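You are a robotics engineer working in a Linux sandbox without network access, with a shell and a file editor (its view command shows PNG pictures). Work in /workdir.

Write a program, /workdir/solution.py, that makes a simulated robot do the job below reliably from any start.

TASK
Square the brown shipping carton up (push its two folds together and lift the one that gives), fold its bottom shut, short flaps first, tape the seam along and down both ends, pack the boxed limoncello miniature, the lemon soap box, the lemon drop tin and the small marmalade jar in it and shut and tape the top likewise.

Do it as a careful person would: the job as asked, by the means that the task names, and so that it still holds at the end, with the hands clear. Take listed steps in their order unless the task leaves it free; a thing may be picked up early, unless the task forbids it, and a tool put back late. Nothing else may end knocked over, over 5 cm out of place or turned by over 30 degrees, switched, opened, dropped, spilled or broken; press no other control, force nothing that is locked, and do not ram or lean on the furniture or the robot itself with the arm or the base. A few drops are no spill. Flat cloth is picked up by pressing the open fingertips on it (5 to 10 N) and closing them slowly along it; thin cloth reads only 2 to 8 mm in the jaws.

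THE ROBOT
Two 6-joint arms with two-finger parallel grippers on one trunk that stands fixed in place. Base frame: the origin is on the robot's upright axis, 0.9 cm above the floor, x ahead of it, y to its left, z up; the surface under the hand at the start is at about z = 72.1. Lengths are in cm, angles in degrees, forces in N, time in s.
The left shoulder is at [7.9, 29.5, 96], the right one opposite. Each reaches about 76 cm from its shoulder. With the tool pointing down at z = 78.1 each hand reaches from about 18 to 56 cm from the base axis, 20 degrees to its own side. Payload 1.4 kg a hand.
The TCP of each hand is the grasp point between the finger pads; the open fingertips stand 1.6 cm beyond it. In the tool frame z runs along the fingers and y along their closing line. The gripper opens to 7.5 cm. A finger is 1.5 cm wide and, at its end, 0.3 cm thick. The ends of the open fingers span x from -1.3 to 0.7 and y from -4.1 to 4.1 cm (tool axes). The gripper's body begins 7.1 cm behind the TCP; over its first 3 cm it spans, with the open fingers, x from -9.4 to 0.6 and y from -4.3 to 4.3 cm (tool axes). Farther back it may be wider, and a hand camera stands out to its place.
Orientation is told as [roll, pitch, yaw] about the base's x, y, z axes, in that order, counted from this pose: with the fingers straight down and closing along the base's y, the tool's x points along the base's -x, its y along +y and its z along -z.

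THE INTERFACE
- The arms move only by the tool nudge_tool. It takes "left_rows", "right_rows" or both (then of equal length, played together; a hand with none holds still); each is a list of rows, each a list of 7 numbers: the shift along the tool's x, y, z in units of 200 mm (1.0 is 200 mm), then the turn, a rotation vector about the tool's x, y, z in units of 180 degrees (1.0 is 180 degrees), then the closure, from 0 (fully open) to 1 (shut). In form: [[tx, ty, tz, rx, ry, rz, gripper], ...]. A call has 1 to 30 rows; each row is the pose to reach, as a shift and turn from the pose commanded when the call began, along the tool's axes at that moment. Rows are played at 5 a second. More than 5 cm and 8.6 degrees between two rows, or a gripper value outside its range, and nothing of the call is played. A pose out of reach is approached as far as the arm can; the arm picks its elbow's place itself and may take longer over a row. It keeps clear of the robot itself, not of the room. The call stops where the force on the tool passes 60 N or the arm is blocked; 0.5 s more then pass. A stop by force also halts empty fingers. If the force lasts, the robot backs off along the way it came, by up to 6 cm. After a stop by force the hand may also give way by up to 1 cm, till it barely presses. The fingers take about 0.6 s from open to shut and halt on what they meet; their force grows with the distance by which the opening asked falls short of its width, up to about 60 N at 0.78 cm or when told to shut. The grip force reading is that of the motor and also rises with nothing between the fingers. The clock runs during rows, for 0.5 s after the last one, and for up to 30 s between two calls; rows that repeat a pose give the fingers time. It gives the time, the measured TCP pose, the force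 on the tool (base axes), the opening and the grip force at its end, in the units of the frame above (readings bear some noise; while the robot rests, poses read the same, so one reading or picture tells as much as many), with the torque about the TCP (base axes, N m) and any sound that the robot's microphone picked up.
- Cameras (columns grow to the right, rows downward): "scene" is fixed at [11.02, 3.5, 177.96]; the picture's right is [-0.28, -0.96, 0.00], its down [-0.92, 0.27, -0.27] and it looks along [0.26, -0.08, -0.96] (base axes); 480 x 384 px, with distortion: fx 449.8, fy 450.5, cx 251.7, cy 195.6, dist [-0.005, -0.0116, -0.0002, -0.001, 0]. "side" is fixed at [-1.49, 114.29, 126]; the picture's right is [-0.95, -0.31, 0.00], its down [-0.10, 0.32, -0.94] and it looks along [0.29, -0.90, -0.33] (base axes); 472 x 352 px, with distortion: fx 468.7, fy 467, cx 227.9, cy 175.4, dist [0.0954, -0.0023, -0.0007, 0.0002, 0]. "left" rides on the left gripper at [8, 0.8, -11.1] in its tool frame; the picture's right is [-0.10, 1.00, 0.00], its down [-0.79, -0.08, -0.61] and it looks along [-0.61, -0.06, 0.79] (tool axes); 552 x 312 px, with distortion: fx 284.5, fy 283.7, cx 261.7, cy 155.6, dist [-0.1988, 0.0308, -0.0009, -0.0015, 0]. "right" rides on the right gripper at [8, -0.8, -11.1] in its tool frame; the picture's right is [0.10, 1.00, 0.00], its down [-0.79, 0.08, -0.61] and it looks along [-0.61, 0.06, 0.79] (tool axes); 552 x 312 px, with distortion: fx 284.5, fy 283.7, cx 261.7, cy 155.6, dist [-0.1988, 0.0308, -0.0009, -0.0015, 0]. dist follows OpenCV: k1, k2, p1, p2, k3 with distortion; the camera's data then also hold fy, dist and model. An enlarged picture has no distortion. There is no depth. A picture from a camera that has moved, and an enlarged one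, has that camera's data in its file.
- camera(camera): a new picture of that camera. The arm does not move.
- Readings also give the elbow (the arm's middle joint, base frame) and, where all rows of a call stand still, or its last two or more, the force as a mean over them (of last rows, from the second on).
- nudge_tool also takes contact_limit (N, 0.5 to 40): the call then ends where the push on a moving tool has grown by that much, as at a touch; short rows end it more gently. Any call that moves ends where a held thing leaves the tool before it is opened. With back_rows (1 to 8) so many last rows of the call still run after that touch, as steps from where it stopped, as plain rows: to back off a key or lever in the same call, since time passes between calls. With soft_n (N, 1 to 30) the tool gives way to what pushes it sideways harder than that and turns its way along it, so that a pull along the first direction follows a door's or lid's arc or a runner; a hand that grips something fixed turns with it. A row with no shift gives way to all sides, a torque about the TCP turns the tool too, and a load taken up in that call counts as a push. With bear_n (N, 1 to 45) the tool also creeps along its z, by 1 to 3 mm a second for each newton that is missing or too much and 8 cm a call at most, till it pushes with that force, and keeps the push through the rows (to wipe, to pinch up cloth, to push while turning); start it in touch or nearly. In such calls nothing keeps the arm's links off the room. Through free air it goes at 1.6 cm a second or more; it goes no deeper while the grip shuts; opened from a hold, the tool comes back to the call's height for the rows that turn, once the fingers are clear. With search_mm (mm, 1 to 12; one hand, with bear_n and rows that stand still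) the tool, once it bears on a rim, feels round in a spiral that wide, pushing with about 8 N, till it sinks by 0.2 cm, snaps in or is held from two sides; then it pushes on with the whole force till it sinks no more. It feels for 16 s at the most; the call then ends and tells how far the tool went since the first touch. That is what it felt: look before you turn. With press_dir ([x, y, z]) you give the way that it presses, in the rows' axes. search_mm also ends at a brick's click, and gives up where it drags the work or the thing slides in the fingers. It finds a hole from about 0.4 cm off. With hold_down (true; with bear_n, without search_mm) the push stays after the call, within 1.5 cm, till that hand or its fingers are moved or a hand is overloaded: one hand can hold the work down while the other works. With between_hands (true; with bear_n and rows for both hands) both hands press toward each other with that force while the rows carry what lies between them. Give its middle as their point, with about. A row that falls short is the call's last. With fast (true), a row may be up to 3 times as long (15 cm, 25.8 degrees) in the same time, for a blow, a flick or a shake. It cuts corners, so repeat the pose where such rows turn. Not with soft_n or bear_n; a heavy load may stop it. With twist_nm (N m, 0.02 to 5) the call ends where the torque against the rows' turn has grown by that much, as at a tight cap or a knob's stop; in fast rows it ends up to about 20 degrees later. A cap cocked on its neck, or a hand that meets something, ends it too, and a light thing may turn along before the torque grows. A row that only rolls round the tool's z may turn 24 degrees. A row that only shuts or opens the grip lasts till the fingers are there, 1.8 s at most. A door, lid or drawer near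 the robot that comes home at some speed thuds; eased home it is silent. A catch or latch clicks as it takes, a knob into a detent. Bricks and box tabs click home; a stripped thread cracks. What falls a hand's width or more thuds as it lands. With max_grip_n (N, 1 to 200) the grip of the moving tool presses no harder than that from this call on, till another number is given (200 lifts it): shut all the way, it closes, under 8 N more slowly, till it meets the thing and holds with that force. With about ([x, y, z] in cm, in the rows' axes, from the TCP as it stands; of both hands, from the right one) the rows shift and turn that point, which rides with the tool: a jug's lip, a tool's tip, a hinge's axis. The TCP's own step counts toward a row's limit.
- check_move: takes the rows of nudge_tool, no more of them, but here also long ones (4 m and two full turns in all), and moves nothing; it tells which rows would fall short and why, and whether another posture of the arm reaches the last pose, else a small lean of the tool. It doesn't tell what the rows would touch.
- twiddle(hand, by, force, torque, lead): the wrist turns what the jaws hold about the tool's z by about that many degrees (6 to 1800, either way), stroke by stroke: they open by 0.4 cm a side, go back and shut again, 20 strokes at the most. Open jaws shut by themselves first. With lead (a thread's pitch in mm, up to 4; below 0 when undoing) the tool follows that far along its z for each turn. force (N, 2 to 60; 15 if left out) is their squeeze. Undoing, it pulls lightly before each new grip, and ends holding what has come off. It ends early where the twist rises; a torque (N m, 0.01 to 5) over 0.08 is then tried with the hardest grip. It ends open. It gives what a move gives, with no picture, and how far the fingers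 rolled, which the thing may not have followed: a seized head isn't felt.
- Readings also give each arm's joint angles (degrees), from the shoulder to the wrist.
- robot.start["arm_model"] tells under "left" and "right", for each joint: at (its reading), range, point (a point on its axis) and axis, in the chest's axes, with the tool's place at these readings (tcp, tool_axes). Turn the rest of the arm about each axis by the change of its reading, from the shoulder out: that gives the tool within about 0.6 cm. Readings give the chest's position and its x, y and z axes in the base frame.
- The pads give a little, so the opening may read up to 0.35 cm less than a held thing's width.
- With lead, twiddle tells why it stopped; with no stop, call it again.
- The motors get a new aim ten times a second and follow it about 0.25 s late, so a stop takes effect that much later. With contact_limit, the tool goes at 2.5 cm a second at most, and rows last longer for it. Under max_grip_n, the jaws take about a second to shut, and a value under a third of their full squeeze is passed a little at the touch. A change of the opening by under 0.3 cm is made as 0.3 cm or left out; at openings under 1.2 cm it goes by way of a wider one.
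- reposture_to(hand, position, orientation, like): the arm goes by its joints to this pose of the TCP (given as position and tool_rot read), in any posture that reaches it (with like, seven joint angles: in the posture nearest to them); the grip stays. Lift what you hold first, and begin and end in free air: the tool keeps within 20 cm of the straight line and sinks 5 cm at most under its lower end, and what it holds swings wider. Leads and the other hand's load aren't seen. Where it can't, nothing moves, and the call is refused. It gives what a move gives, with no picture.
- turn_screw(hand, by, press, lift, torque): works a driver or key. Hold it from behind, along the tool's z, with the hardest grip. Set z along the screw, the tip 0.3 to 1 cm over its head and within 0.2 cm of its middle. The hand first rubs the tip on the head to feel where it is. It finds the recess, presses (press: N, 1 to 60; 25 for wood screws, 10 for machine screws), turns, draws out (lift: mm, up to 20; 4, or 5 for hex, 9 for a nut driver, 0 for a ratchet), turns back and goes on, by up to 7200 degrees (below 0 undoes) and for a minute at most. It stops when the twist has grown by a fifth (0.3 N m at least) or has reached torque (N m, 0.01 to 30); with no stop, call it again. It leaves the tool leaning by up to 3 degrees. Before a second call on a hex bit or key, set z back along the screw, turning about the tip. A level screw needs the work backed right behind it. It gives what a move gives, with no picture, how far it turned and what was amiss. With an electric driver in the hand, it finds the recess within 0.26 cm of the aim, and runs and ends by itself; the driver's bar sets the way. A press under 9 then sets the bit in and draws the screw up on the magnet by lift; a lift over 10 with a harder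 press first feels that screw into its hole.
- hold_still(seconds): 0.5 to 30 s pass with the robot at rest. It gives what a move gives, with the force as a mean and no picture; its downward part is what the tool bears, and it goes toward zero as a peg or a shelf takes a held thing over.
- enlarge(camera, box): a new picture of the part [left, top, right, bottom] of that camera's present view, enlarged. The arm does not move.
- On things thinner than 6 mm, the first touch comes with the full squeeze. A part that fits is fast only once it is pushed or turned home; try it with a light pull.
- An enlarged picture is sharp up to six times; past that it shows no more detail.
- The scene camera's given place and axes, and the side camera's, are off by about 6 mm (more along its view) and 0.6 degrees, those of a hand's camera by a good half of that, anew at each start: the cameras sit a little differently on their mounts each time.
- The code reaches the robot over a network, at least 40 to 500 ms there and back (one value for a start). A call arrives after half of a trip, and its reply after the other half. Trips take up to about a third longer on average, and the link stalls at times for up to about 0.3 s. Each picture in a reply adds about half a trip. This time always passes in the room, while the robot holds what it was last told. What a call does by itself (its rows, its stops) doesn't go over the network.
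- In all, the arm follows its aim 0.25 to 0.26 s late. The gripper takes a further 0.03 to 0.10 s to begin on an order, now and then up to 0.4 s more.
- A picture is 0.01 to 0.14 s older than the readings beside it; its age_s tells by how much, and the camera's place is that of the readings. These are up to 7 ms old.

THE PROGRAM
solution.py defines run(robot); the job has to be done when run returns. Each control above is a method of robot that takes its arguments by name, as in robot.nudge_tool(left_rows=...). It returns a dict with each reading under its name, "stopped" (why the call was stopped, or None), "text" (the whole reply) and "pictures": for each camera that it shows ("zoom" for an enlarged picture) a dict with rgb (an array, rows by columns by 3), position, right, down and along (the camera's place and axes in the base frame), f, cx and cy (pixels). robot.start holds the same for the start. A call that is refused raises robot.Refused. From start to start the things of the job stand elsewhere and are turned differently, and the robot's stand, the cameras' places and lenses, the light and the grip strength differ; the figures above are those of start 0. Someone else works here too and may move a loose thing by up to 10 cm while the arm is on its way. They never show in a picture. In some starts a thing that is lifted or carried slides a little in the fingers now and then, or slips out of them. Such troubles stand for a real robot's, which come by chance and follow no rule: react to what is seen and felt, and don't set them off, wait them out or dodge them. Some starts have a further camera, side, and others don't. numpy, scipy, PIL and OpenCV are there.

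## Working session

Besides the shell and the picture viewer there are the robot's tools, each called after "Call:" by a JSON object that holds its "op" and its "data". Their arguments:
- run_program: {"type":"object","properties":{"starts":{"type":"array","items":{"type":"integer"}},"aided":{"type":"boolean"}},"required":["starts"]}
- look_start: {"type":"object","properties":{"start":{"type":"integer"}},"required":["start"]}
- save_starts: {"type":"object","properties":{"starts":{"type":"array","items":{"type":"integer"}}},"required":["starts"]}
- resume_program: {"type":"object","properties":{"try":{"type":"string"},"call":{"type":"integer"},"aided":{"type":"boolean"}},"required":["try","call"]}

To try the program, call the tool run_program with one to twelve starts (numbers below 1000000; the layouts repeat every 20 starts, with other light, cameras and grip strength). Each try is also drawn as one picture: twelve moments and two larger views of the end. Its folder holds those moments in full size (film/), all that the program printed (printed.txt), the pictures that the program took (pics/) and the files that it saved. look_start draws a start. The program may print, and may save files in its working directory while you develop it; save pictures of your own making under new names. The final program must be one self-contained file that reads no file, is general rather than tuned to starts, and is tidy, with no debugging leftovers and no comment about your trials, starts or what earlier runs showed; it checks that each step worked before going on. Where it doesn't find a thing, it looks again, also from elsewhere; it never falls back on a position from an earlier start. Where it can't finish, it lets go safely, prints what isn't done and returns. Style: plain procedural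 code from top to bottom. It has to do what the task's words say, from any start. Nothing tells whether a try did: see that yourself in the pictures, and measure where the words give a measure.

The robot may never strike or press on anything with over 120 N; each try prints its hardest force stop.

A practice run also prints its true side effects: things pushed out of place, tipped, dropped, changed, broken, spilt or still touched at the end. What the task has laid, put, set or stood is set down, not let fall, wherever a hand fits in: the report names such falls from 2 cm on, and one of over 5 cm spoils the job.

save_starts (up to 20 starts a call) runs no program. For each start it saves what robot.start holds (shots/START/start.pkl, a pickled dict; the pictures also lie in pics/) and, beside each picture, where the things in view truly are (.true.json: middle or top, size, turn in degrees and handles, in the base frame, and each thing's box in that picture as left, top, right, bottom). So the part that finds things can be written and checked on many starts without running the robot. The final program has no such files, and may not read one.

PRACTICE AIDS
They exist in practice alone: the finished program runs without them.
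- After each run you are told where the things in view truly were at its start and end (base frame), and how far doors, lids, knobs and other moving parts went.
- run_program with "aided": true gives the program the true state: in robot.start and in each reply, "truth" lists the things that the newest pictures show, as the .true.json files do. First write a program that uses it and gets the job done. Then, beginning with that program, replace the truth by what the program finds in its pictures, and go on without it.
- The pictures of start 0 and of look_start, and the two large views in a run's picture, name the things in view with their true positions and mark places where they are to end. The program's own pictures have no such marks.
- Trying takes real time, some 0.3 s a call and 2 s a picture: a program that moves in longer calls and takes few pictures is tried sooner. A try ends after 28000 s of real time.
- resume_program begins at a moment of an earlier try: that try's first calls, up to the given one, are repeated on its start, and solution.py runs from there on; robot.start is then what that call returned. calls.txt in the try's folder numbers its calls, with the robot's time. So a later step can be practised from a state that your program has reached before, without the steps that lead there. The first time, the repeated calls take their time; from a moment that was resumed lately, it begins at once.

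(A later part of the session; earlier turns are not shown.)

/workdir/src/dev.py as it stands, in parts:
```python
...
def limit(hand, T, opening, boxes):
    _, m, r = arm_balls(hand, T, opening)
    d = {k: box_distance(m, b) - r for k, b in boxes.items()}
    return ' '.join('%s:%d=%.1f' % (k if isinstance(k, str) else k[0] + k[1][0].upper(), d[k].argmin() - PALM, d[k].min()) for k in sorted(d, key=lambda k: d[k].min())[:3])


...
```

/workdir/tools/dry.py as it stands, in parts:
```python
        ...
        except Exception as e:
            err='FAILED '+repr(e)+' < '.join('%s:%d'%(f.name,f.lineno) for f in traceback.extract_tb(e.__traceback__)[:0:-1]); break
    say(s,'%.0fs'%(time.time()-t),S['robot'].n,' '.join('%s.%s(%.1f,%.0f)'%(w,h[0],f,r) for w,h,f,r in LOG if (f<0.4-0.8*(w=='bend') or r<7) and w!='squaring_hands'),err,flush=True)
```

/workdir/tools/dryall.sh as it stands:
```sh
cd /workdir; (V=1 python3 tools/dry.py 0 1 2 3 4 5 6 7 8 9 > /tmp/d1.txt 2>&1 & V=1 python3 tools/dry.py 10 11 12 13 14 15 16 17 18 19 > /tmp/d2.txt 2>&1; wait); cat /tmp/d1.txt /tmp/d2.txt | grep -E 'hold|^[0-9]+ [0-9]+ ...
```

```bash
cd /workdir && cat src/handle.py
```

```text
# ---------------------------------------------------------------- turning the carton and folding its flaps

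SHORT, LONG = ('left', 'right'), ('front', 'back')
FLAP_GAP, DROOP = 3.5, 7
STANDING_OUTLINE = outline((-LENGTH / 2, -WIDTH / 2), (LENGTH / 2, WIDTH / 2))


def resting(K, angle=90.0, folds=None):
    """The pose, raised or lowered till the carton stands on the bench."""
    lowest = min(at(T, CUBE * half)[:, 2].min() for T, half in panels(K, angle, S['folds'] if folds is None else folds).values())
    return shifted(K, (S['table'] - lowest) * UP)


def standing(end, place):
    """The carton's pose with this end up at a place on the bench, or a stack of them."""
    return bench_pose(place) @ shifted(resting(pose(R=rot((1, 0, 0), 90 * ENDS[end]))), -S['table'] * UP)


def carton_place():
    return vec(*S['carton'][:2, 3], wrap(heading(S['carton'][:3, 0]) + 90) - 90)


def roominess(places, points=STANDING_OUTLINE, overhang=0):
    """A merit for how free the carton would stand at each of these places."""
    room = room_for(bench_pose(places), points, overhang, 'carton')
    return np.minimum(room, 3) + 3 * np.minimum(room - 1.2, 0)


def fit_carton(view, guess, spread, angle_spread, flaps):
    """How well the carton fits a view when it is about in this state (pose, angle, folds), and its state then."""
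    K, angle, folds = guess

    def state(v):
        bent = {**folds, **dict(zip(flaps, v[4:]))}
        return resting(shifted(turned(K, K[:3, 3], UP, v[2]), (*v[:2], 0)), v[3], bent), v[3], bent

    found, share, _ = fit_edges(lambda v: (list(panels(*state(v)).values()), [view['pose']]), [0, 0, 0, angle] + [folds.get(flap, 0) for flap in flaps],
                                [spread, spread, 4 * spread, angle_spread] + [15] * len(flaps), [view], (45, 20, 8, 3, 2))
    return share, state(found)


def agreement(view, state):
    """By how much the carton's edges that show in a view outweigh those that don't."""
    boxes = list(panels(*state).values())
    which, local, normal, cues = edge_marks(view, view['pose'], boxes)
    return (edge_scores(view, project(view, mark_places(boxes, which, local))[0], normal, cues, 1.5).max(1) - 0.42).sum()


def brownest_place(view, near):
    """The middle of the largest patch of card round a point."""
    hidden = view['hidden'].copy()
    for T, half in boxes_but('carton'):
        paint(hidden, view, at(T, CUBE * (half + 1.5)))
    away = np.linalg.norm((MAP - near)[..., :2], axis=-1)
    seen = (from_above(view, hidden, near[2], 1) == 0) & (MAP @ S['edge'][0] > S['edge'][1]) & (away < 40)
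    warmth = from_above(view, view['warmth'], near[2])
    card = np.where(seen, warmth > np.percentile(warmth[seen], 30) + 0.12, 0.1)
    amount = ndimage.gaussian_filter(card, 9 / MAP_CELL) - (away / 100) ** 2
    return MAP.reshape(-1, 3)[amount.argmax()] + near[2] * UP


def see_carton(spread=1.5, angle_spread=2.0, flaps=()):
    """Finds the carton again, first where it should be and then anywhere near, with its squareness and these flaps' angles."""
    park(*HANDS)
    poses, dice = S.pop('tipping', [S['carton']]), np.random.default_rng(0)
    view = look('scene', poses[0][:3, 3], 26)
    keep_sight([view], poses, spread, angle_spread, flaps); tries = 0  #dev
    fits = [fit_carton(view, (K, S['angle'], S['folds']), spread, angle_spread, flaps) for K in poses]
    if max(share for share, _ in fits) < 0.55:
        middle = brownest_place(look(), poses[0][:3, 3])
        view = look('scene', middle, 26)
        for wide in np.linspace(0, 1, 50) ** 0.5:
            for K in poses:
                K = pose(middle + 2.5 * wide * dice.normal(size=3), rot(UP, 35 * wide * dice.normal()) @ K[:3, :3])
                fits.append(fit_carton(view, (K, S['angle'] + 15 * wide * dice.normal(), S['folds']), 3, angle_spread + 8, flaps))
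                tries += 1  #dev
            if max(share for share, _ in fits) > max(0.42, 0.7 - 0.5 * wide):
                break
    share, (K, angle, folds) = max(fits, key=lambda fit: fit[0])
    if share < 0.32:
        raise Failed('the carton is not to be seen')
    for flap in flaps:
        folds[flap] = max((folds[flap], *np.linspace(0, folds[flap] - 12 * np.sign(folds[flap]), 20)),
                          key=lambda a: agreement(view, (K, angle, {**folds, flap: a})) + 3 * (a == folds[flap]))
    note_carton(K, angle, folds)
    dbg_sight(flaps, share, tries)  #dev


def surroundings(states, handled=()):
    """Settings for the clearance of a path along which the carton goes through these states (pose, angle, folds)."""
    shapes = [panels(*state) for state in states]
    moving = {name: (np.array([shape[name][0] for shape in shapes]), half) for name, (_, half) in shapes[0].items()}
    still = [box for name, thing in S['things'].items() if name != 'carton' for box in thing]
    return {'boxes': still + [box for name, box in moving.items() if name not in handled], 'handled': [moving[name] for name in handled]}


def flap_grips(flap, bent=0.0):
    """Tool poses, in the carton's frame, that hold a flap by its faces, the way out from it and how they are liked."""
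    F, half = panels(np.eye(4), S['angle'], {flap: S['folds'].get(flap, 0) + bent})[flap]
    out = vec(0, ENDS[flap[1]], 0)
    return [(F @ placed(out * (FLAP / 2 - 2.8) + (along * (half[0] - 2.5), 0, 0), rot(UP, slant) @ axes(-out, (side, 0, 0))), F[:3, :3] @ out,
             -abs(along) - abs(slant) / 60) for along in np.linspace(-1, 1, 7) for slant in range(-80, 81, 10) for side in (1, -1)]


def carton_way(K, goal, lift):
    """Ten poses from one to the other. To be stood up, the carton is tipped about its far edge, carried as it hangs, and tipped on."""
    if K[2, :3] @ goal[2, :3] > 0.9:
        return [K] + [shifted(between(K, goal, t), lift * UP) for t in np.linspace(0, 1, 8)] + [goal]
    edge = -np.round(goal[2, :3]) * (HEIGHT / 2 + FLAP * (goal[2, 1] < 0)) - np.round(K[2, :3]) * WIDTH / 2
    swung = pose(R=rot(UP, heading(goal[:3, 0]) - heading(K[:3, 0]))) @ K
    way = []
    for k, (slide, rise) in enumerate(zip((0, 0, 0, 0, 0.15, 0.5, 0.85, 1, 1, 1), (0, 0, 0, 0, 2.5, 3, 2.5, 1.5, 0.3, 0))):
        R = between(K, swung, slide)[:3, :3] @ swung[:3, :3].T @ between(swung, goal, k / 9)[:3, :3]
        way.append(shifted(resting(placed((1 - slide) * at(K, edge) + slide * at(goal, edge), R, edge), S['angle']), rise * UP))
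    return way


def plan_carry(K, goal, flaps, opening):
    """The best way to take the carton from one pose to another: merit, hand, its path, and the first and last step with shut jaws."""
    tipping, empty = K[2, :3] @ goal[2, :3] < 0.9, all(name in S['poses'] for name in GOODS)
    way = carton_way(K, goal, 3.5 if empty else 1.6)
    scene = surroundings([(T, S['angle'], S['folds']) for T in [K] + way + [goal]])
    G, out, liking = (np.array(part) for part in zip(*(hold for flap in flaps for hold in flap_grips(flap))))
    liking -= np.repeat([1.5 * empty * (wall in SHORT) for wall, _ in flaps], len(G) // len(flaps))
    hanging = np.array([hold[0] for flap in flaps for hold in flap_grips(flap, -DROOP * (empty and not tipping))])
    exact = np.array(way) @ np.stack([G] + [hanging] * 8 + [G], 1)
    loose = [(a, b) for a in range(4 if abs(K[2, 1]) < 0.5 else 1) for b in (8, 9)] if tipping else [(0, 9)]
    paths = []
    for first, last in loose:
        R = exact[:, np.clip(np.arange(10), first, last), :3, :3]
        held = pose(exact[..., :3, 3] - exact[..., :3, 2] + R[..., 2], R)[:, [0, *range(10), 9]]
        held[:, 0, :3, 3] += 5 * out @ K[:3, :3].T
        held[:, -1, :3, 3] += 4.5 * out @ goal[:3, :3].T
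        paths.append(held)
    paths, bonus = np.concatenate(paths), np.concatenate([liking - 0.2 * first - 0.4 * (9 - last) for first, last in loose])
    picks = {hand: choose(hand, paths, bonus, 2, opening=opening, partner=False, **scene) for hand in HANDS}
    hand = max(HANDS, key=lambda h: picks[h][1])
    k, merit = picks[hand]
    return merit, hand, list(paths[k]), *loose[k // len(G)]


def carry_carton(goals, flaps):
    """A hand takes the carton by one of these flaps and sets it down in one of these poses."""
    K, opening = S['carton'], 6.5
    plans = [(*plan_carry(K, resting(goal, S['angle']), flaps, opening), resting(goal, S['angle'])) for goal in goals]
    merit, hand, path, first, last, goal = max(plans, key=lambda plan: plan[0])
    S['did'] = 'carry %s %.1f %d-%d to %s' % (hand[0], merit, first, last, fm([*goal[:2, 3], heading(goal[:3, 0])], 0))  #dev
    park(other(hand))
    travel(hand, path[0], opening)
    if K[2, :3] @ goal[2, :3] < 0.9:
        S['tipping'] = [goal, K]
    move(speed=6, **{hand: path[1:first + 2]})
    grip(wait=5, **{hand: 0})
    if gap(hand) > 0.1:
        follow(8, **{hand: path[first + 2:10] + path[9:last + 2]})
        release(hand, opening, path[-2:])
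        note_carton(goal, S['angle'])
    else:
        S['did'] += ' MISSED'  #dev
        release(hand, opening, [eased(hand, shifted(path[first + 1], 5 * UP))])
    see_carton(angle_spread=4)


def slide_carton(goal):
    """Fingertips clasp the end walls of the standing carton and slide it."""
    K, steps = S['carton'], (0, 0, 0.25, 0.5, 0.75, 1, 1)
    way = [between(K, goal, t) for t in steps]
    turns = slanted(range(0, 360, 15), range(20, 69, 8), range(0, 360, 15))
    paths = {hand: placed([at(T, (-SIDE[hand] * (LENGTH / 2 + 3 * (k in (0, 6))), 0, 0)) + 1.5 * UP for k, T in enumerate(way)],
                          gripping(turns, SIDE[hand] * way[3][:3, 0])) for hand in HANDS}
    paths = choose_pair(paths, dict.fromkeys(HANDS, 0), opening=0.1, touching=True, **surroundings([(T, S['angle'], S['folds']) for T in way]))
    for hand in HANDS:
        travel(hand, paths[hand][0], 0.1)
    clasp = {hand: [pressing(hand, T, (7 * SIDE[hand] * C[:3, 0], TIP)) for T, C in zip(paths[hand], way)] for hand in HANDS}
    move(speed=4, **{hand: [paths[hand][1], *clasp[hand][1:-1], *paths[hand][-2:]] for hand in HANDS})
    note_carton(goal, S['angle'])
    see_carton()


def shift_carton(end, place, leeway=1.0):
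    """Takes the standing carton to a place, by an upright flap if there is one."""
    flaps = [(wall, end) for wall in WALLS if S['folds'].get((wall, end), 0) < 38]
    for attempt in range(3):
        if np.linalg.norm((carton_place() - place) / (2, 2, 5)) < leeway + attempt:
            return
        if flaps:
            carry_carton([standing(end, place)], flaps)
        else:
            slide_carton(standing(end, place))


def gripping(turns, push):
    """Those of the hand rotations in which the pads, and not the smooth edge of the fingers, meet what is pushed this way."""
    return turns[np.abs(turns[:, :, 0] @ push + 0.17) < 0.25]


def lay_carton():
    """Fingertips clasp the end walls off their middle and lift; the carton swings with the left hand and is lowered on to its side."""
    K = S['carton']
    goal = resting(K @ pose(R=rot((1, 0, 0), -90)) @ pose((0, -2, 0)))
    upper, axis = np.sign(goal[2, 2]), K[:3, 0]
    edge, grasp = vec(0, HEIGHT / 2 + FLAP, -upper * WIDTH / 2), vec(0, -1, upper * 4.8)
    stages = np.array([(0, 0, 0, 3), (0, 0, 0, 0), (0.2, 0.2, 0.8, 0), (0.5, 0.8, 1.5, 0), (0.7, 1, 2, 0), (0.85, 1, 1, 0), (1, 1, -0.3, 0), (1, 1, 0, 3)])
    way = [placed((1 - slide) * at(K, edge) + slide * at(goal, edge) + rise * UP, between(K, goal, turn)[:3, :3], edge) for turn, slide, rise, _ in stages]
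    turns = slanted(range(0, 360, 10), range(20, 90, 7), range(0, 360, 12))
    rolls = np.array([rot(UP, np.sign(rotvec(goal[:3, :3] @ K[:3, :3].T) @ axis) * 110 * turn) for turn in stages[:, 0]])
    turns = {'left': turns[turns[:, :, 2] @ axis > 0.91][:, None] @ rolls, 'right': gripping(turns, -axis)[:, None]}
    points = {hand: np.array([at(T, grasp - (SIDE[hand] * (LENGTH / 2 + off), 0, 0)) for T, off in zip(way, stages[:, 3])]) for hand in HANDS}
    paths = choose_pair({hand: pose(points[hand] - turns[hand] @ TIP, turns[hand]) for hand in HANDS},
                        {hand: 4 * SIDE[hand] * turns[hand][:, 0, :, 2] @ axis for hand in HANDS},
                        opening=0.1, touching=True, **surroundings([(T, S['angle'], S['folds']) for T in way]))
    for hand in HANDS:
        travel(hand, paths[hand][0], 0.1)
    S['tipping'] = [goal, K]
    clasp = {hand: [pressing(hand, T, (7 * SIDE[hand] * axis, TIP)) for T in paths[hand]] for hand in HANDS}
    move(speed=4, wait=2, **{hand: [paths[hand][1], clasp[hand][1]] for hand in HANDS})
    miss = dict.fromkeys(HANDS, np.zeros(3))
    for k in (2, 2, 3, 3, 4, 5, 6):
        move(speed=5, turn_speed=20, **{hand: shifted(clasp[hand][k], miss[hand] * (k < 6)) for hand in HANDS})
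        for hand in HANDS:
            short = points[hand][k] - at(measured(hand), TIP)
            miss[hand] = np.clip(miss[hand] + 0.7 * (short - axis * (short @ axis)), -2, 2)
    move(speed=5, **{hand: list(paths[hand][-2:]) for hand in HANDS})
    note_carton(goal, S['angle'])
    see_carton()


def stand_carton(end):
    """Turns the carton till it stands with this end up."""
    for _ in range(6):
        K = S['carton']
        if ENDS[end] * K[2, 1] > 0.9:
            return
        if ENDS[end] * K[2, 1] < -0.9:
            lay_carton()
            continue
        goals = []
        for turn in (-15, 0, 15):
            shifts = grid_of(range(-8, 9, 2), range(-8, 9, 2), turn)
            merit = roominess(carton_place() + shifts) - np.linalg.norm(shifts[:, :2], axis=1) / 4
            goals.append(standing(end, carton_place() + shifts[merit.argmax()]))
        carry_carton(goals, [('back' if K[2, 2] > 0 else 'front', end)])
    raise Failed('the carton does not stand with its %s up' % end)


def flap_point(flap, angle, along, radius, side=1.0):
    """A point just off the outer face (with side -1, the inner one) of a flap that stands at this angle."""
    return at(panels(S['carton'], S['angle'], {flap: angle})[flap][0], (along, ENDS[flap[1]] * (radius - FLAP / 2), -0.48 * side))


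def best_hand(paths, bonus=0.0, enough=2.0, hands=HANDS, **settings):
    """The hand that can best follow one of these paths, and that path's number; the other hand is parked."""
    picks = {hand: choose(hand, np.array(paths), bonus, enough, partner=False, **settings) for hand in hands}
    hand = max(hands, key=lambda h: picks[h][1])
    park(other(hand))
    return hand, picks[hand][0]


def with_flap(flap, angle):
    return S['carton'], S['angle'], {**S['folds'], flap: angle}


def bend_paths(flap, angle):
    """The ways for a hand to take a flap and bend it, how they are liked, and the carton's states along them."""
    now, rest = S['folds'].get(flap, 0.0), resting_angle(angle)
    states = [with_flap(flap, a) for a in (now, *np.linspace(now, angle, 5), rest, rest)]
    turns = [panels(*state)[flap][0] @ inv(panels(*states[0])[flap][0]) @ S['carton'] for state in states]
    grips = flap_grips(flap)
    paths = [[T @ shifted(G, 4.5 * out * (k in (0, 7))) for k, T in enumerate(turns)] for G, out, _ in grips]
    return np.array(paths), np.array([liking / 3 for _, _, liking in grips]), states


def bend_along(hand, path):
    travel(hand, path[0], FLAP_GAP)
    move(speed=6, **{hand: path[1]})
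    grip(wait=5, **{hand: 0})
    move(speed=6, turn_speed=25, wait=2, **{hand: list(path[2:6])})
    shot(None, 16); S['did'] = 'bend'  #dev
    move(speed=6, turn_speed=25, **{hand: path[6]})
    grip(**{hand: FLAP_GAP})
    move(speed=8, **{hand: path[7]})


def bend(flap, angle):
    """A hand takes a flap by its faces and turns it about its crease."""
    paths, bonus, states = bend_paths(flap, angle)
    hand, k = best_hand(paths, bonus, opening=FLAP_GAP, **surroundings(states))
    bend_along(hand, paths[k])
    note_carton(*states[-1])
    park(hand)


def bend_over(flap, angle, short):
    """The left hand pushes a short flap level and holds it there, while the right hand bends a long flap over it."""
    now, places = S['folds'][short], (-2, 0, 2)
    note_carton(*with_flap(short, 95))
    paths, bonus, states = bend_paths(flap, angle)
    turns = slanted(range(0, 360, 15), (16, 24, 32, 40, 48), range(0, 360, 20))
    pins = np.concatenate([placed([flap_point(short, 95, along, 4.8)] * len(states), turns) for along in places])
    pair = choose_pair({'left': pins, 'right': paths}, {'left': -2 * pins[:, 0, 2, 2], 'right': bonus}, opening=FLAP_GAP, touching=True,
                       **surroundings(states, [short]))
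    along = at(inv(panels(S['carton'], S['angle'])[short][0]) @ pair['left'][0], TIP)[0]
    way = placed([flap_point(short, a, along, 4.8) for a in np.linspace(now - 20, 100, 8)], pair['left'][0, :3, :3])
    note_carton(*with_flap(short, now))
    travel('left', way[0], 0.1)
    follow(left=way[1:])
    note_carton(*states[0])
    bend_along('right', pair['right'])
    note_carton(*states[-1])
    park('right')
    move(speed=5, left=[way[-3], way[-3] @ pose((0, 0, -8))])
    note_carton(*with_flap(short, 84))
    park('left')


def resting_angle(angle):
    """How far a flap stays bent after it has been bent so far."""
    return 0.6 * angle - 5 * np.sign(angle)


def push_flaps(walls, end, angle, propped=None):
    """The closed fingers push two opposite flaps in or out, or one while the other's wall is propped; tells whether they gave.

    A short flap and its prop are pushed near the carton's two sharp corners, which squares it and lets the flap pass the long walls."""
    squaring, sense, most = propped in SHORT, np.sign(angle), 14 if propped else 9
    walls = sorted(walls, key=lambda wall: -panels(S['carton'])[wall][0][1, 3])
    flaps = {hand: (wall, end) for hand, wall in zip(HANDS, walls) if wall != propped}
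    now = {hand: S['folds'].get(flaps.get(hand), 0.0) for hand in HANDS}

    def points(hand, first, last, count, side=sense):
        if hand not in flaps:
            return [flap_point((propped, end), 0, 5.5 * squaring, -2, side * (1 if count > 1 else 5))] * count
        return [flap_point(flaps[hand], a, 2.5 * squaring, np.interp(a, (-10, 10, 60, 95), (4.8, 5.8, 5.8, 4.8)), side)
                for a in np.linspace(first, last, count)]

    states = [(S['carton'], S['angle'], {**S['folds'], **{flap: now[hand] + t * (angle - now[hand]) for hand, flap in flaps.items()}})
              for t in (0, *np.linspace(0, 1, 6))]
    turns = slanted(range(0, 360, 15), (8, 16, 24, 32, 40, 48, 56, 64), range(0, 360, 20))
    paths = {hand: placed(points(hand, now[hand] - 22 * sense, 0, 1) + points(hand, now[hand], angle, 6), turns) for hand in HANDS}
    paths = choose_pair(paths, dict.fromkeys(HANDS, -2 * turns[:, 2, 2]), opening=0.1, touching=True, **surroundings(states, flaps.values()))
    for hand in HANDS:
        travel(hand, paths[hand][0], 0.1)
    count, push, k = 5 + int(max(abs(angle - now[hand]) for hand in flaps) / 9), dict.fromkeys(flaps, 0.0), 0
    ways, behind = ({hand: points(hand, now[hand] - 10 * sense, angle, count, side) for hand in HANDS} for side in (sense, 0))
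    peak = 0  #dev
    while k < count + 2:
        i = min(k, count - 1)
        ahead = {hand: unit(behind[hand][i] - ways[hand][i]) for hand in HANDS}
        forces = {hand: push[hand] if hand in flaps else push[other(hand)] * max(-ahead['left'] @ ahead['right'], squaring) for hand in HANDS}
        move(speed=6, **{hand: pressing(hand, placed(ways[hand][i], paths[hand][0, :3, :3]), (forces[hand] * ahead[hand], TIP)) for hand in HANDS})
        short = {hand: (ways[hand][i] - at(measured(hand), TIP)) @ ahead[hand] for hand in flaps}
        peak = max(peak, *push.values())  #dev
        if any(short[hand] > 0.7 and push[hand] == most for hand in flaps):
            break
        k += all(short[hand] <= 0.7 for hand in flaps)
        push = {hand: np.clip(push[hand] + 2.5 * short[hand], 0, most) for hand in flaps}
    shot(seam_point(end, 0, 3), 16); S['did'] = '%s %s %d/%d' % (propped or 'pair', fm([*push.values(), peak], 0), k, count + 2)  #dev
    reached = {hand: np.interp(k, (1, count), (now[hand] - 10 * sense, angle)) for hand in flaps}
    rest = {hand: sense * max(sense * now[hand], sense * resting_angle(reached[hand])) for hand in flaps}
    move(speed=8, **{hand: list(placed(points(hand, reached[hand], rest[hand] - 20 * sense, 8), paths[hand][0, :3, :3]))
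                     if hand in flaps else paths[hand][0] for hand in HANDS})
    note_carton(S['carton'], S['angle'], {**S['folds'], **{flap: rest[hand] for hand, flap in flaps.items()}})
    park(*HANDS)
    return k >= count


def crease(flap, angle):
    """The open jaws go down over a bent flap and its wall and press the two together."""
    now, radius = S['folds'][flap], 4.6
    angles = [now - 25, now, 100, 125]
    inward = panels(S['carton'], S['angle'])[flap[0]][0][:3, 2]
    paths, spots, bonus = [], [], []
    for side in (1, -1):
        for along in (-4.5, -3, -1.5, 0, 1.5, 3, 4.5):
            for tilt in range(-30, 31, 5):
                for lean in (-8, 0, 8):
                    R = axes(-UP, np.cross(UP, side * inward)) @ rot((1, 0, 0), lean) @ rot((0, 1, 0), tilt)
                    spots.append((side, along))
                    paths.append(placed([flap_point(flap, a, along, radius) for a in angles], R, TIP + (0, side * 3.9, 0)))
                    bonus.append(-abs(tilt) / 30 - abs(lean) / 10)
    hand, k = best_hand(paths, np.array(bonus), opening=FULL_GAP, touching=True, **surroundings([with_flap(flap, max(a, now)) for a in angles], [flap]))
    path, (side, along) = list(paths[k]), spots[k]
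    travel(hand, path[0], FULL_GAP)
    move(speed=4, **{hand: [pressing(hand, T, (-5 * (a > now) * UP, TIP)) for T, a in zip(path[1:], angles[1:])]})
    opening = radius * math.sin(math.radians(angle)) + BOARD
    T = placed(flap_point(flap, angle, along, radius, 0.4), path[0][:3, :3], TIP + (0, side * opening / 2, 0))
    move(speed=3, gaps={hand: opening}, wait=4, **{hand: pressing(hand, T, (-4 * UP, TIP))})
    shot(None, 16); S['did'] = 'crease %s %.1f/%.1f' % (hand[0], gap(hand), opening)  #dev
    move(speed=3, gaps={hand: FULL_GAP}, **{hand: path[-1]})
    move(speed=8, **{hand: shifted(path[-1], 10 * UP)})
    note_carton(*with_flap(flap, resting_angle(angle)))


def seam_point(end, along, rise=0.0):
    return at(S['carton'], (along, ENDS[end] * (HEIGHT / 2 + BOARD / 2 + rise), 0))
```

```bash
cd /workdir && cat >> tools/sim.py <<'E'
_roller_now=roller_now
def roller_now():
    f=sys._getframe(1)
    return at(f.f_locals['G'],ROLLER) if f.f_code.co_name=='roll' else _roller_now()
E
timeout 575 bash tools/dryall.sh; tail -3 /tmp/d1.txt | cut -c1-200
```

```text
2.9/0.83/11.9 2.5/1.00/8.2 2.9/0.85/12.6 0 24s 592 lay_carton.r(-0.1,12) FAILED Failed('the right hand cannot reach where it should go')travel:103 < travel:16 < carry_gun:63 < tape_seam:189 < tape_end:85
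2.9/0.82/11.9 2.7/0.95/8.1 3.0/0.70/14.3 2.7/1.00/9.3 1 19s 605 lay_carton.r(0.1,5) bend_over.r(0.8,4) 
2.9/0.82/12.1 2.7/0.95/8.0 3.0/0.71/14.3 2.9/1.00/9.3 2 23s 626 lay_carton.r(0.1,7) 
2.9/0.83/11.8 2.5/1.00/8.3 2.9/0.83/13.1 2.7/0.96/8.2 3 22s 664 bend.r(0.7,5) lay_carton.r(-0.1,11) bend_over.r(1.7,7) 
2.9/0.83/11.8 2.5/1.00/8.3 2.9/0.84/12.8 2.8/1.00/7.7 4 24s 667 bend.r(0.7,5) lay_carton.r(-0.1,10) 
2.9/0.83/11.9 2.5/1.00/8.3 2.9/0.85/12.7 5 22s 595 bend.r(0.7,7) lay_carton.r(-0.4,4) FAILED Failed('the right hand cannot reach where it should go')travel:103 < travel:16 < carry_gun:63 < tape_seam:189 < tape_end:85
2.9/0.84/11.8 2.6/1.00/8.1 2.9/0.82/13.3 2.7/0.92/8.3 6 21s 667 lay_carton.r(0.3,5) 
2.9/0.83/11.7 2.7/0.98/7.6 2.9/0.84/12.7 2.8/1.00/8.0 7 23s 671 bend.r(0.7,6) lay_carton.r(-0.1,9) 
2.9/0.83/11.9 2.5/1.00/8.3 2.9/0.84/12.8 2.8/1.00/7.7 8 25s 667 bend.r(0.7,6) lay_carton.r(-0.1,11) 
2.9/0.83/11.9 2.5/1.00/8.2 2.9/0.84/12.8 2.9/1.00/8.1 9 24s 633 lay_carton.r(-0.1,12) 
2.9/0.83/11.9 2.6/0.99/7.5 2.9/0.84/12.8 2.8/1.00/7.7 10 22s 668 bend.r(0.7,6) lay_carton.r(0.1,3) bend_over.r(1.7,6) 
2.9/0.83/11.8 2.5/1.00/8.3 2.9/0.84/12.8 2.8/1.00/7.7 11 26s 686 bend.r(0.7,6) lay_carton.r(-0.1,11) 
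2.8/0.68/13.9 2.1/0.77/9.2 2.8/0.84/12.8 2.9/1.00/9.3 12 19s 593 plan_carry.r(2.1,4) bend.r(-0.5,21) swing_gun.r(7.1,3) lay_carton.r(-1.0,6) bend_over.r(0.3,6) swing_gun.r(7.1,3) 
3.0/0.69/13.7 2.4/0.91/8.2 2.8/0.84/12.8 2.9/1.00/9.8 13 21s 617 plan_carry.r(2.1,5) lay_carton.r(-0.5,6) 
2.9/0.84/11.7 2.5/1.00/8.1 2.9/0.83/12.9 2.8/1.00/8.1 14 22s 652 lay_carton.r(-0.0,11) 
2.9/0.83/11.9 2.6/0.99/7.5 2.9/0.84/12.9 2.8/1.00/7.7 15 24s 682 lay_carton.r(0.1,4) 
2.9/0.83/11.9 2.6/1.00/8.3 2.9/0.82/13.2 2.7/0.92/8.3 16 20s 648 lay_carton.r(0.1,5) bend_over.r(1.7,7) 
2.9/0.83/11.9 2.5/1.00/8.2 2.9/0.84/12.9 2.8/1.00/7.7 17 24s 646 lay_carton.r(-0.1,12) 
2.9/0.83/11.9 2.6/1.00/7.8 3.0/0.72/14.1 2.9/1.00/9.8 18 21s 600 lay_carton.r(0.2,4) 
2.9/0.83/11.9 2.5/1.00/8.3 2.9/0.84/12.8 2.8/1.00/7.7 19 23s 652 bend.r(0.7,7) lay_carton.r(-0.1,11) 
   hold 2.9 share 1.00 aim 8.1 real 5.6 (29 60 60 36 43 2)
   tape 1719 9 18 True 26
9 24s 633 lay_carton.r(-0.1,12) 
```

```bash
cd /workdir && cat src/plan.py; grep -B2 -A1 unreachable /tmp/d1.txt | cut -c1-220
```

```text
# ---------------------------------------------------------------- the carton's shape

LENGTH, WIDTH, HEIGHT, BOARD, FLAP = 22.0, 15.0, 10.1, 0.35, 7.55
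WALLS = ('front', 'right', 'back', 'left')
ENDS = {'bottom': -1, 'top': 1}


def panels(K, angle=90.0, folds=None):
    """Boxes (pose, half sizes) of walls and flaps. K is the carton's middle: x along the long walls, y to its top."""
    half = WIDTH / 2 * vec(math.cos(math.radians(angle)), 0, math.sin(math.radians(angle)))
    corners = [vec(x * LENGTH / 2, 0, 0) + s * half for x, s in ((-1, -1), (1, -1), (1, 1), (-1, 1))]
    boxes = {}
    for i, wall in enumerate(WALLS):
        a, b = corners[i], corners[(i + 1) % 4]
        span, height = np.linalg.norm(b - a) / 2, HEIGHT / 2 - BOARD * (i % 2)
        W = K @ pose((a + b) / 2, axes(np.cross(b - a, (0, 1, 0)), b - a)) @ pose((0, 0, -BOARD / 2))
        boxes[wall] = (W, vec(span, height, BOARD / 2))
        for end, s in ENDS.items():
            hinge = W @ pose((0, s * height, 0), rot((s, 0, 0), (folds or {}).get((wall, end), 0.0)))
            boxes[wall, end] = (hinge @ pose((0, s * FLAP / 2, 0)), vec(span - BOARD, FLAP / 2, BOARD / 2))
    return boxes


# ---------------------------------------------------------------- keeping clear

def other(hand):
    return HANDS[hand == 'left']


def clearance(hand, T, opening=None, boxes=None, touching=False, partner=True, handled=()):
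    """Room to the joints' ends and distance to all that is known, for a stack of tool poses; fingers may meet handled boxes."""
    room, middles, radii = arm_balls(hand, T, S['gap'][hand] if opening is None else opening, S['held'][hand])
    if boxes is None:
        boxes = [box for thing in S['things'].values() for box in thing]
    middles = np.moveaxis(np.ascontiguousarray(np.moveaxis(middles, -1, 0), np.float32), 0, -1)
    free = middles[..., 2] - float(S['table'])
    for box in boxes:
        free = np.minimum(free, box_distance(middles, box))
    if touching:
        free[..., :PALM] = (free[..., :PALM] - radii[:PALM]) * np.repeat(8 / (1.8 - FINGER[:, 1]), 2) + radii[:PALM]
        free[..., :2] = 9
    for box in handled:
        free[..., PALM:] = np.minimum(free[..., PALM:], box_distance(middles[..., PALM:, :], box) + 1)
    free = np.minimum(free, box_distance(middles, PLATE) - 1.5)
    for place in FEET.values():
        foot = box_distance(middles[..., :-len(ARM_RADII), :], (pose(place - 4 * UP), vec(6, 6, 8)))
        free[..., :-len(ARM_RADII)] = np.minimum(free[..., :-len(ARM_RADII)], foot - 1.5)
    if partner is not False:
        mate = other(hand)
        _, theirs, sizes = arm_balls(mate, measured(mate) if partner is True else partner, S['gap'][mate], S['held'][mate])
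        free = np.minimum(free, (ball_distances(middles, np.float32(theirs)) - sizes).min(-1) - 3)
    return room, (free - radii).min(-1)


def joint_line(hand, a, b, step=3.5, turn_step=8.0):
    """Tool poses along a straight line between two sets of joint angles."""
    T = tool_pose(hand, np.linspace(a, b, 13))
    shift = np.linalg.norm(np.diff(T[:, :3, 3], axis=0), axis=1).max()
    turn = np.linalg.norm(rotvec(T[1:, :3, :3] @ np.swapaxes(T[:-1, :3, :3], 1, 2)), axis=1).max()
    return tool_pose(hand, np.linspace(a, b, 2 + int(12 * max(shift / step, turn / turn_step)))[1:])


def route(hand, start, goal, margin):
    """Tool poses of a clear way between two poses, by up to two stations."""
    ends = np.array([start, goal])
    a, b = solve_arm(hand, ends)[0]
    end_room = clearance(hand, ends)[1] - 0.3

    def clear(p, q):
        T = joint_line(hand, p, q, 2.0, 5.0)
        away = np.linalg.norm(T[:, None, :3, 3] - ends[:, :3, 3], axis=-1)
        return (clearance(hand, T)[1] >= np.minimum(margin, (end_room + 0.2 * away).min(1))).all()

    def length(*way):
        return sum(np.linalg.norm((p - q) * vec(1, 1, 0.7, 0.4, 0.4, 0.25), axis=-1) for p, q in zip(way, way[1:]))

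    way = [a, b]
    if not clear(a, b):
        dice = np.random.default_rng(0)
        stations = a + (b - a) * dice.random((900, 1)) + dice.normal(size=(900, 6)) * dice.uniform(4, 35, (900, 1))
        stations = np.clip(stations, JOINT_RANGE[:, 0] + vec(5, 5, 30, 5, 8, 5), JOINT_RANGE[:, 1] - 8)
        T = tool_pose(hand, stations)
        stations = stations[(clearance(hand, T)[1] > margin) & (np.abs(solve_arm(hand, T)[0] - stations).max(1) < 1)]
        firsts, lasts = [], []
        for q in stations[np.argsort(length(a, stations, b))]:
            first, last = clear(a, q), clear(q, b)
            ways = [[a, q, b]] if first and last else [[a, q, p, b] for p in lasts[:5] if first] + [[a, p, q, b] for p in firsts[:5] if last]
            way = next((w for w in ways if len(w) == 3 or clear(w[1], w[2])), None)
            if way:
                break
            firsts, lasts = firsts + [q] * int(first), lasts + [q] * int(last)
        else:
            if margin < 1:
                raise Failed('no clear way for the %s hand' % hand)
            return route(hand, start, goal, min(margin - 1.5, 3))
    return [T for p, q in zip(way, way[1:]) for T in joint_line(hand, p, q)]


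def travel(hand, goal, opening=None, margin=3.0):
    """Takes a hand through free air to a pose."""
    room, free = clearance(hand, goal, opening)
    if room < -15 or free < -1.5:
        raise Failed('the %s hand cannot reach where it should go' % hand)
    before = S['gap'][hand]
    S['gap'][hand] = max(before, opening or 0)
    play({hand: route(hand, S['aim'][hand], goal, margin) + [goal]}, {hand: before if opening is None else opening})


def slanted(azimuths, leans, rolls):
    """All hand rotations with the fingers leaning so far from straight down toward these headings, and so rolled."""
    grid = np.stack(np.meshgrid(azimuths, -np.asarray(leans, float), rolls, indexing='ij'), -1).reshape(-1, 3)
    return Rotation.from_euler('ZYZ', grid, degrees=True).as_matrix() @ FINGERS_DOWN


def placed(points, R, spot=TIP):
    """Tool poses that put a spot of the hand at these points; for a stack of rotations, one row of poses for each."""
    R = R[:, None] if R.ndim == 3 else R
    return pose(np.asarray(points, float) - R @ np.asarray(spot, float), R)


def merits(hand, paths, bonus=0.0, enough=2.5, **settings):
    """How well each of these paths (paths x poses x 4 x 4) keeps clear of things and of the joints' ends."""
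    room = solve_arm(hand, paths)[1].min(1)
    able = room > 3
    free = np.full(len(paths), -99.0)
    if able.any():
        free[able] = clearance(hand, paths[able], **settings)[1].min(1)
    least = np.minimum(free, room / 6)
    return np.minimum(least, enough) + 3 * np.minimum(least - 0.5, 0) + 0.05 * np.minimum(free, 6) + 0.01 * np.minimum(room, 30) + bonus


def choose(hand, paths, bonus=0.0, enough=2.5, **settings):
    """Which of these paths is the best, and its merit."""
    merit = merits(hand, paths, bonus, enough, **settings)
    k = np.argmax(merit)
    dbg_choice(hand, paths[k], settings)  #dev
    return k, merit[k]


def pairs_apart(lefts, rights, opening):
    """The least distance between the two arms, for each of the left paths with each of the right; the fingers may come nearer."""
    (_, ours, radii), (_, theirs, _) = arm_balls('left', lefts, opening), arm_balls('right', rights, opening)
    radii, theirs = np.float32(radii - 0.8 * (np.arange(len(radii)) < PALM)), np.float32(theirs)
    return np.array([(ball_distances(balls, theirs) - (radii + radii[:, None])).reshape(len(rights), -1).min(1) for balls in np.float32(ours)])


def choose_pair(paths, bonus, enough=1.5, **settings):
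    """The best two paths to be played together, one of each hand's."""
    best = {}
    for hand in HANDS:
        merit = merits(hand, paths[hand], bonus[hand], enough, partner=False, **settings)
        order = np.argsort(-merit)[:max(1, np.sum(merit > merit.max() - 4))]
        order = order[np.unique(np.geomspace(1, len(order), 70).astype(int) - 1)]
        best[hand] = paths[hand][order], merit[order]
    free = pairs_apart(best['left'][0], best['right'][0], settings['opening'])
    total = best['left'][1][:, None] + best['right'][1] + np.minimum(free, 5) + 3 * np.minimum(free - 3.5, 0)
    pair = {hand: best[hand][0][k] for hand, k in zip(HANDS, np.unravel_index(total.argmax(), total.shape))}
    for h in HANDS: dbg_choice(h, pair[h], dict(settings, partner=False))  #dev
    if S.get('verbose', 0) > 1: print('   apart %.1f' % arms_apart(*pair.values()).min())  #dev
    return pair
```

```bash
cd /workdir && grep -B6 '^0 ' /tmp/d1.txt | cut -c1-200; sed -e "s/            err='FAILED/            G=bearing(gun_over('top',-END_WALL-3,-4)); print(carton_place(), clearance('right',G), limit('right',G,0,{k+str(i):b for k,t in S['things'].items() for i,b in enumerate(t)})); err='FAILED/" tools/dry.py > /tmp/dry2.py; V=1 python3 /tmp/dry2.py 0 | tail -2 | cut -c1-300
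```

```text
   grip 5.60/5 gap 0.00    tin right take 1.9 put 1.2 pitch 6
   grip 5.60/5 gap 0.00    true tin (47.3 29.1 73.0) in carton (-55.5 -4.3 -14.1) tilt 0 age 406
    carry r 2.4 0-9 to (42 -18 -83)
(47 -11 -41) 3.4/32     carry r 2.4 0-9 to (47 -11 -41)
(47 -11 -41) 3.4/32    gun grip 2.2
   hold 2.9 share 0.85 aim 12.6 real 5.5 (44 38 92 10 84 -7)
0 24s 592 lay_carton.r(-0.1,12) FAILED Failed('the right hand cannot reach where it should go')travel:103 < travel:16 < carry_gun:63 < tape_seam:189 < tape_end:85
[ 47. -11. -41.] (np.float64(47.07519255061205), np.float64(-2.2066807746887207)) leaflet2:-31=9.5 leaflet1:15=14.4 carton6:15=14.9
0 24s 592 lay_carton.r(-0.1,12) FAILED Failed('the right hand cannot reach where it should go')travel:103 < travel:16 < carry_gun:63 < tape_seam:189 < tape_end:85
```

```bash
cd /workdir && sed -i 's/_, m, r = arm_balls(hand, T, opening)$/_, m, r = arm_balls(hand, T, opening, S["held"][hand])/' src/dev.py && V=1 python3 /tmp/dry2.py 0 5| grep -A1 'np.float' | cut -c1-300; sed -n 1,157p src/survey.py
```

```text
[ 47. -11. -41.] (np.float64(47.07519255061205), np.float64(-2.2066807746887207)) leaflet1:28=-2.2 leaflet2:17=0.5 leaflet0:31=3.5
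0 24s 592 lay_carton.r(-0.1,12) FAILED Failed('the right hand cannot reach where it should go')travel:103 < travel:16 < carry_gun:63 < tape_seam:189 < tape_end:85
--
[ 47.   -12.   -41.69] (np.float64(46.419671181803814), np.float64(-2.0881834030151367)) leaflet1:28=-2.1 leaflet2:17=0.2 leaflet0:31=3.5
5 22s 595 bend.r(0.7,7) lay_carton.r(-0.4,4) FAILED Failed('the right hand cannot reach where it should go')travel:103 < travel:16 < carry_gun:63 < tape_seam:189 < tape_end:85
# ---------------------------------------------------------------- what is where

BULK = {'gun': [((0, 0, 2.9), (5, 5, 2.9)), ((8, -4.5, 2.9), (3.8, 2.8, 2.9)), ((-12.3, -2.75, 2.9), (6.5, 1.4, 1.8))],
        'board': [((0, 0, 0), (9.5, 14, 0.85))], 'leaflet': [((0, 10, 3), (21, 10, 3)), ((0, 12, 10), (21, 8, 4)), ((0, 13, 20), (21, 5, 7))]}
ALIKE = {'flat carton': 0.45, 'gun': 0.55, **dict.fromkeys(GOODS, 0.58)}


def note_carton(K, angle, folds=None):
    S['carton'], S['angle'] = K, angle
    S['folds'] = S['folds'] if folds is None else folds
    S['things']['carton'] = list(panels(K, angle, S['folds']).values())


def note_thing(name, G):
    """G is the thing's pose on what it lies on."""
    S['poses'][name], bulk = G, BULK.get(name) or [(S['sizes'][name] * UP / 2, S['sizes'][name] / 2)]
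    S['things'][name] = [(G @ pose(middle), vec(*half)) for middle, half in bulk]


def boxes_but(*names):
    return [box for name, thing in S['things'].items() if name not in names for box in thing]


def on_bench(p):
    return vec(*p[:2], S['table'])


def underlay(p):
    """The point of the board or else of the bench that lies under a point."""
    p = on_bench(p)
    return p + sum(box[1] * UP for box in S['things'].get('board', ()) if box_distance(p, box) < 0)


def views_on(middle, radius):
    """Views of a place, one after the other: the scene camera's, then those of the hands from several sides."""
    park(*HANDS)
    yield look('scene', middle, radius)
    for hand in sorted(HANDS, key=lambda h: -SIDE[h] * middle[1]):
        for T in viewpoints(hand, middle, 3):
            yield look_from(hand, T)
        park(hand)


def apart_from(view, name):
    """The view, with the other known things that might be mistaken for this one hidden."""
    hidden = view['hidden'].copy()
    for T, half in boxes_but(name, 'board', 'leaflet', 'carton' if name == 'flat carton' else None):
        paint(hidden, view, at(T, CUBE * half))
    return {**view, 'hidden': hidden}


def seek(name, middle, reach, views=()):
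    """The pose of a thing that is within reach of a point; where these views don't show enough of it, new ones are taken."""
    middle = np.array(middle)
    for view in itertools.chain(views, views_on(middle, reach + 8)):
        score, G, parts = spot(apart_from(view, name), name, [middle], reach)
        hidden = sample(view['hidden'], project(view, at(G, [points.mean(0) for _, points in parts]))[0], 1)
        if S.get('verbose', 0) > (score > ALIKE[name] and parts is LOOKS[name][1] and view['owner'] == 'scene'): print('   seek', name, view['owner'], '%.2f' % score, fm(G[:3, 3]), '%.0f' % heading(G[:3, 0]), hidden.sum(), len(parts))  #dev
        if score > ALIKE[name]:
            S['sizes'][name] = np.ptp(parts[0][1], axis=0).round(2)
            expected = name != 'gun' or (name in S['poses'] and apart(G, S['poses'][name])[1] < 20)
            if not hidden[0] or (expected and not hidden[-1]):
                park(*HANDS)
                return G
            middle[:] = G[:3, 3]
    raise Failed('the %s is not to be seen' % name)


def see_thing(name, reach=15):
    """Finds a thing again, on the board or on the bench."""
    G = seek(name, underlay(S['poses'][name][:3, 3]), reach)
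    under = underlay(G[:3, 3])
    note_thing(name, G if abs(G[2, 3] - under[2]) < 0.3 else seek(name, under, 3))


def see_close(hand, name):
    """The hand's camera looks at the thing that it is about to take; tells whether this lies about where it was."""
    before, view = S['poses'][name], look(hand)
    score, G, _ = spot(apart_from(view, name), name, [before[:3, 3]], 11)
    keep_close(view, name, before, score, G)  #dev
    distance, angle = apart(G, before)
    there = distance < 1.8 and (score > 0.48 if name in GOODS else score > 0.3 and (angle < 25 or score < 0.5))
    if there and name in GOODS:
        note_thing(name, pose(G[:3, 3], before[:3, :3]))
    return there


def see_flat_carton(middle, reach, height_spread=0.01):
    """Finds the flat carton; its size in the picture tells the bench's height."""
    G = seek('flat carton', middle, reach)
    view = look('scene', G[:3, 3])
    found = fit_edges(lambda v: (list(panels(lying(*v[:3], FLAT_ANGLE, v[3]), FLAT_ANGLE).values()), [view['pose']]),
                      (*G[:2, 3], heading(G[:3, 0]), S['table']), (1, 1, 3, height_spread), [view], (20, 8, 3, 2))[0]
    S['table'] = found[3]
    note_carton(lying(*found[:3], FLAT_ANGLE, found[3]), FLAT_ANGLE)
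    return view


def see_bench_edge(view):
    """The line that best parts the grey bench top from what is in front of it: its normal and distance."""
    seen = from_above(view, view['hidden'], S['table'], 1) == 0
    tint = from_above(view, tints(view['rgb']), S['table'])
    tint -= np.median(tint[seen & (np.abs(MAP[..., :2] - (52, -30)) < (18, 35)).all(-1)], 0)
    grey = (np.abs(tint[..., 1:].sum(-1)) < 0.15) & (np.abs(tint[..., 1]) < 0.08) & (tint[..., 0] > -0.25)
    near = (np.abs(MAP[..., :2] - (25, -22)) < (25, 42)).all(-1)
    votes, lines = np.where(seen, 2.0 * grey - 1, -0.02)[near], []
    for yaw in range(-40, 41):
        counts, steps = np.histogram(MAP[near] @ -toward(yaw), 160, (-80, 0), weights=votes)
        lines.append((counts.cumsum().max(), yaw, -steps[1 + counts.cumsum().argmax()]))
    return toward(max(lines)[1]), max(lines)[2]


def survey():
    """Finds all that lies round the flat carton."""
    park(*HANDS)
    view, middle = look(), on_bench(S['carton'][:3, 3])
    for box in S['things']['carton']:
        paint(view['hidden'], view, at(box[0], CUBE * box[1]))
    score, G, _ = spot(view, 'leaflet', [on_bench((x, y)) for x in (58, 74, 90) for y in range(-52, 30, 16)], 12, range(-140, -39, 8))
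    if S.get('verbose', 0) > (score > 0.35): print('   leaflet %.2f' % score, fm(G[:3, 3]), '%.0f' % heading(G[:3, 0]))  #dev
    if score > 0.3:
        note_thing('leaflet', G)
    note_thing('gun', seek('gun', middle - (0, 35, 0), 42, [view]))
    beside = seek('soap box', middle + (0, 35, 0.85), 38, [view])[:3, 3]
    views = [look('scene', beside, 30)]
    for name in GOODS:
        note_thing(name, seek(name, beside, 27, views))
        paint(view['hidden'], view, at(S['poses'][name], 1.2 * LOOKS[name][1][0][1]))
    note_thing('board', spot(view, 'board', [on_bench(np.mean([S['poses'][name][:3, 3] for name in GOODS], 0))], 9)[1])
    paint(view['hidden'], view, at(S['poses']['board'], LOOKS['board'][1][0][1]))
    S['edge'] = see_bench_edge(view)


def outline(low, high, z=0.5):
    """Points along the sides of a rectangle."""
    return np.array([(x, y, z) for i, x in enumerate(np.linspace(low[0], high[0], 11)) for k, y in enumerate(np.linspace(low[1], high[1], 9))
                     if i in (0, 10) or k in (0, 8)])


def room_for(places, points, overhang, *ignored):
    """How far these points of a thing keep from the other things, and from hanging so far over the bench's edge, at each place."""
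    points = places[..., None, :3, 3] + points @ np.swapaxes(places[..., :3, :3], -1, -2)
    free = points @ S['edge'][0] - S['edge'][1] + overhang
    for box in boxes_but(*ignored) + [PLATE]:
        free = np.minimum(free, box_distance(points, box))
    return free.min(-1)


def grid_of(*values):
    return np.stack(np.meshgrid(*values, indexing='ij'), -1).reshape(-1, len(values)).astype(float)


def bench_pose(place):
    """The pose for a place (x, y, yaw) on the bench, or a stack of them."""
    place = np.asarray(place, float)
    R = Rotation.from_euler('z', place[..., 2:].reshape(-1, 1), degrees=True).as_matrix().reshape(place.shape + (3,))
    return pose(place * (1, 1, 0) + S['table'] * UP, R)
```

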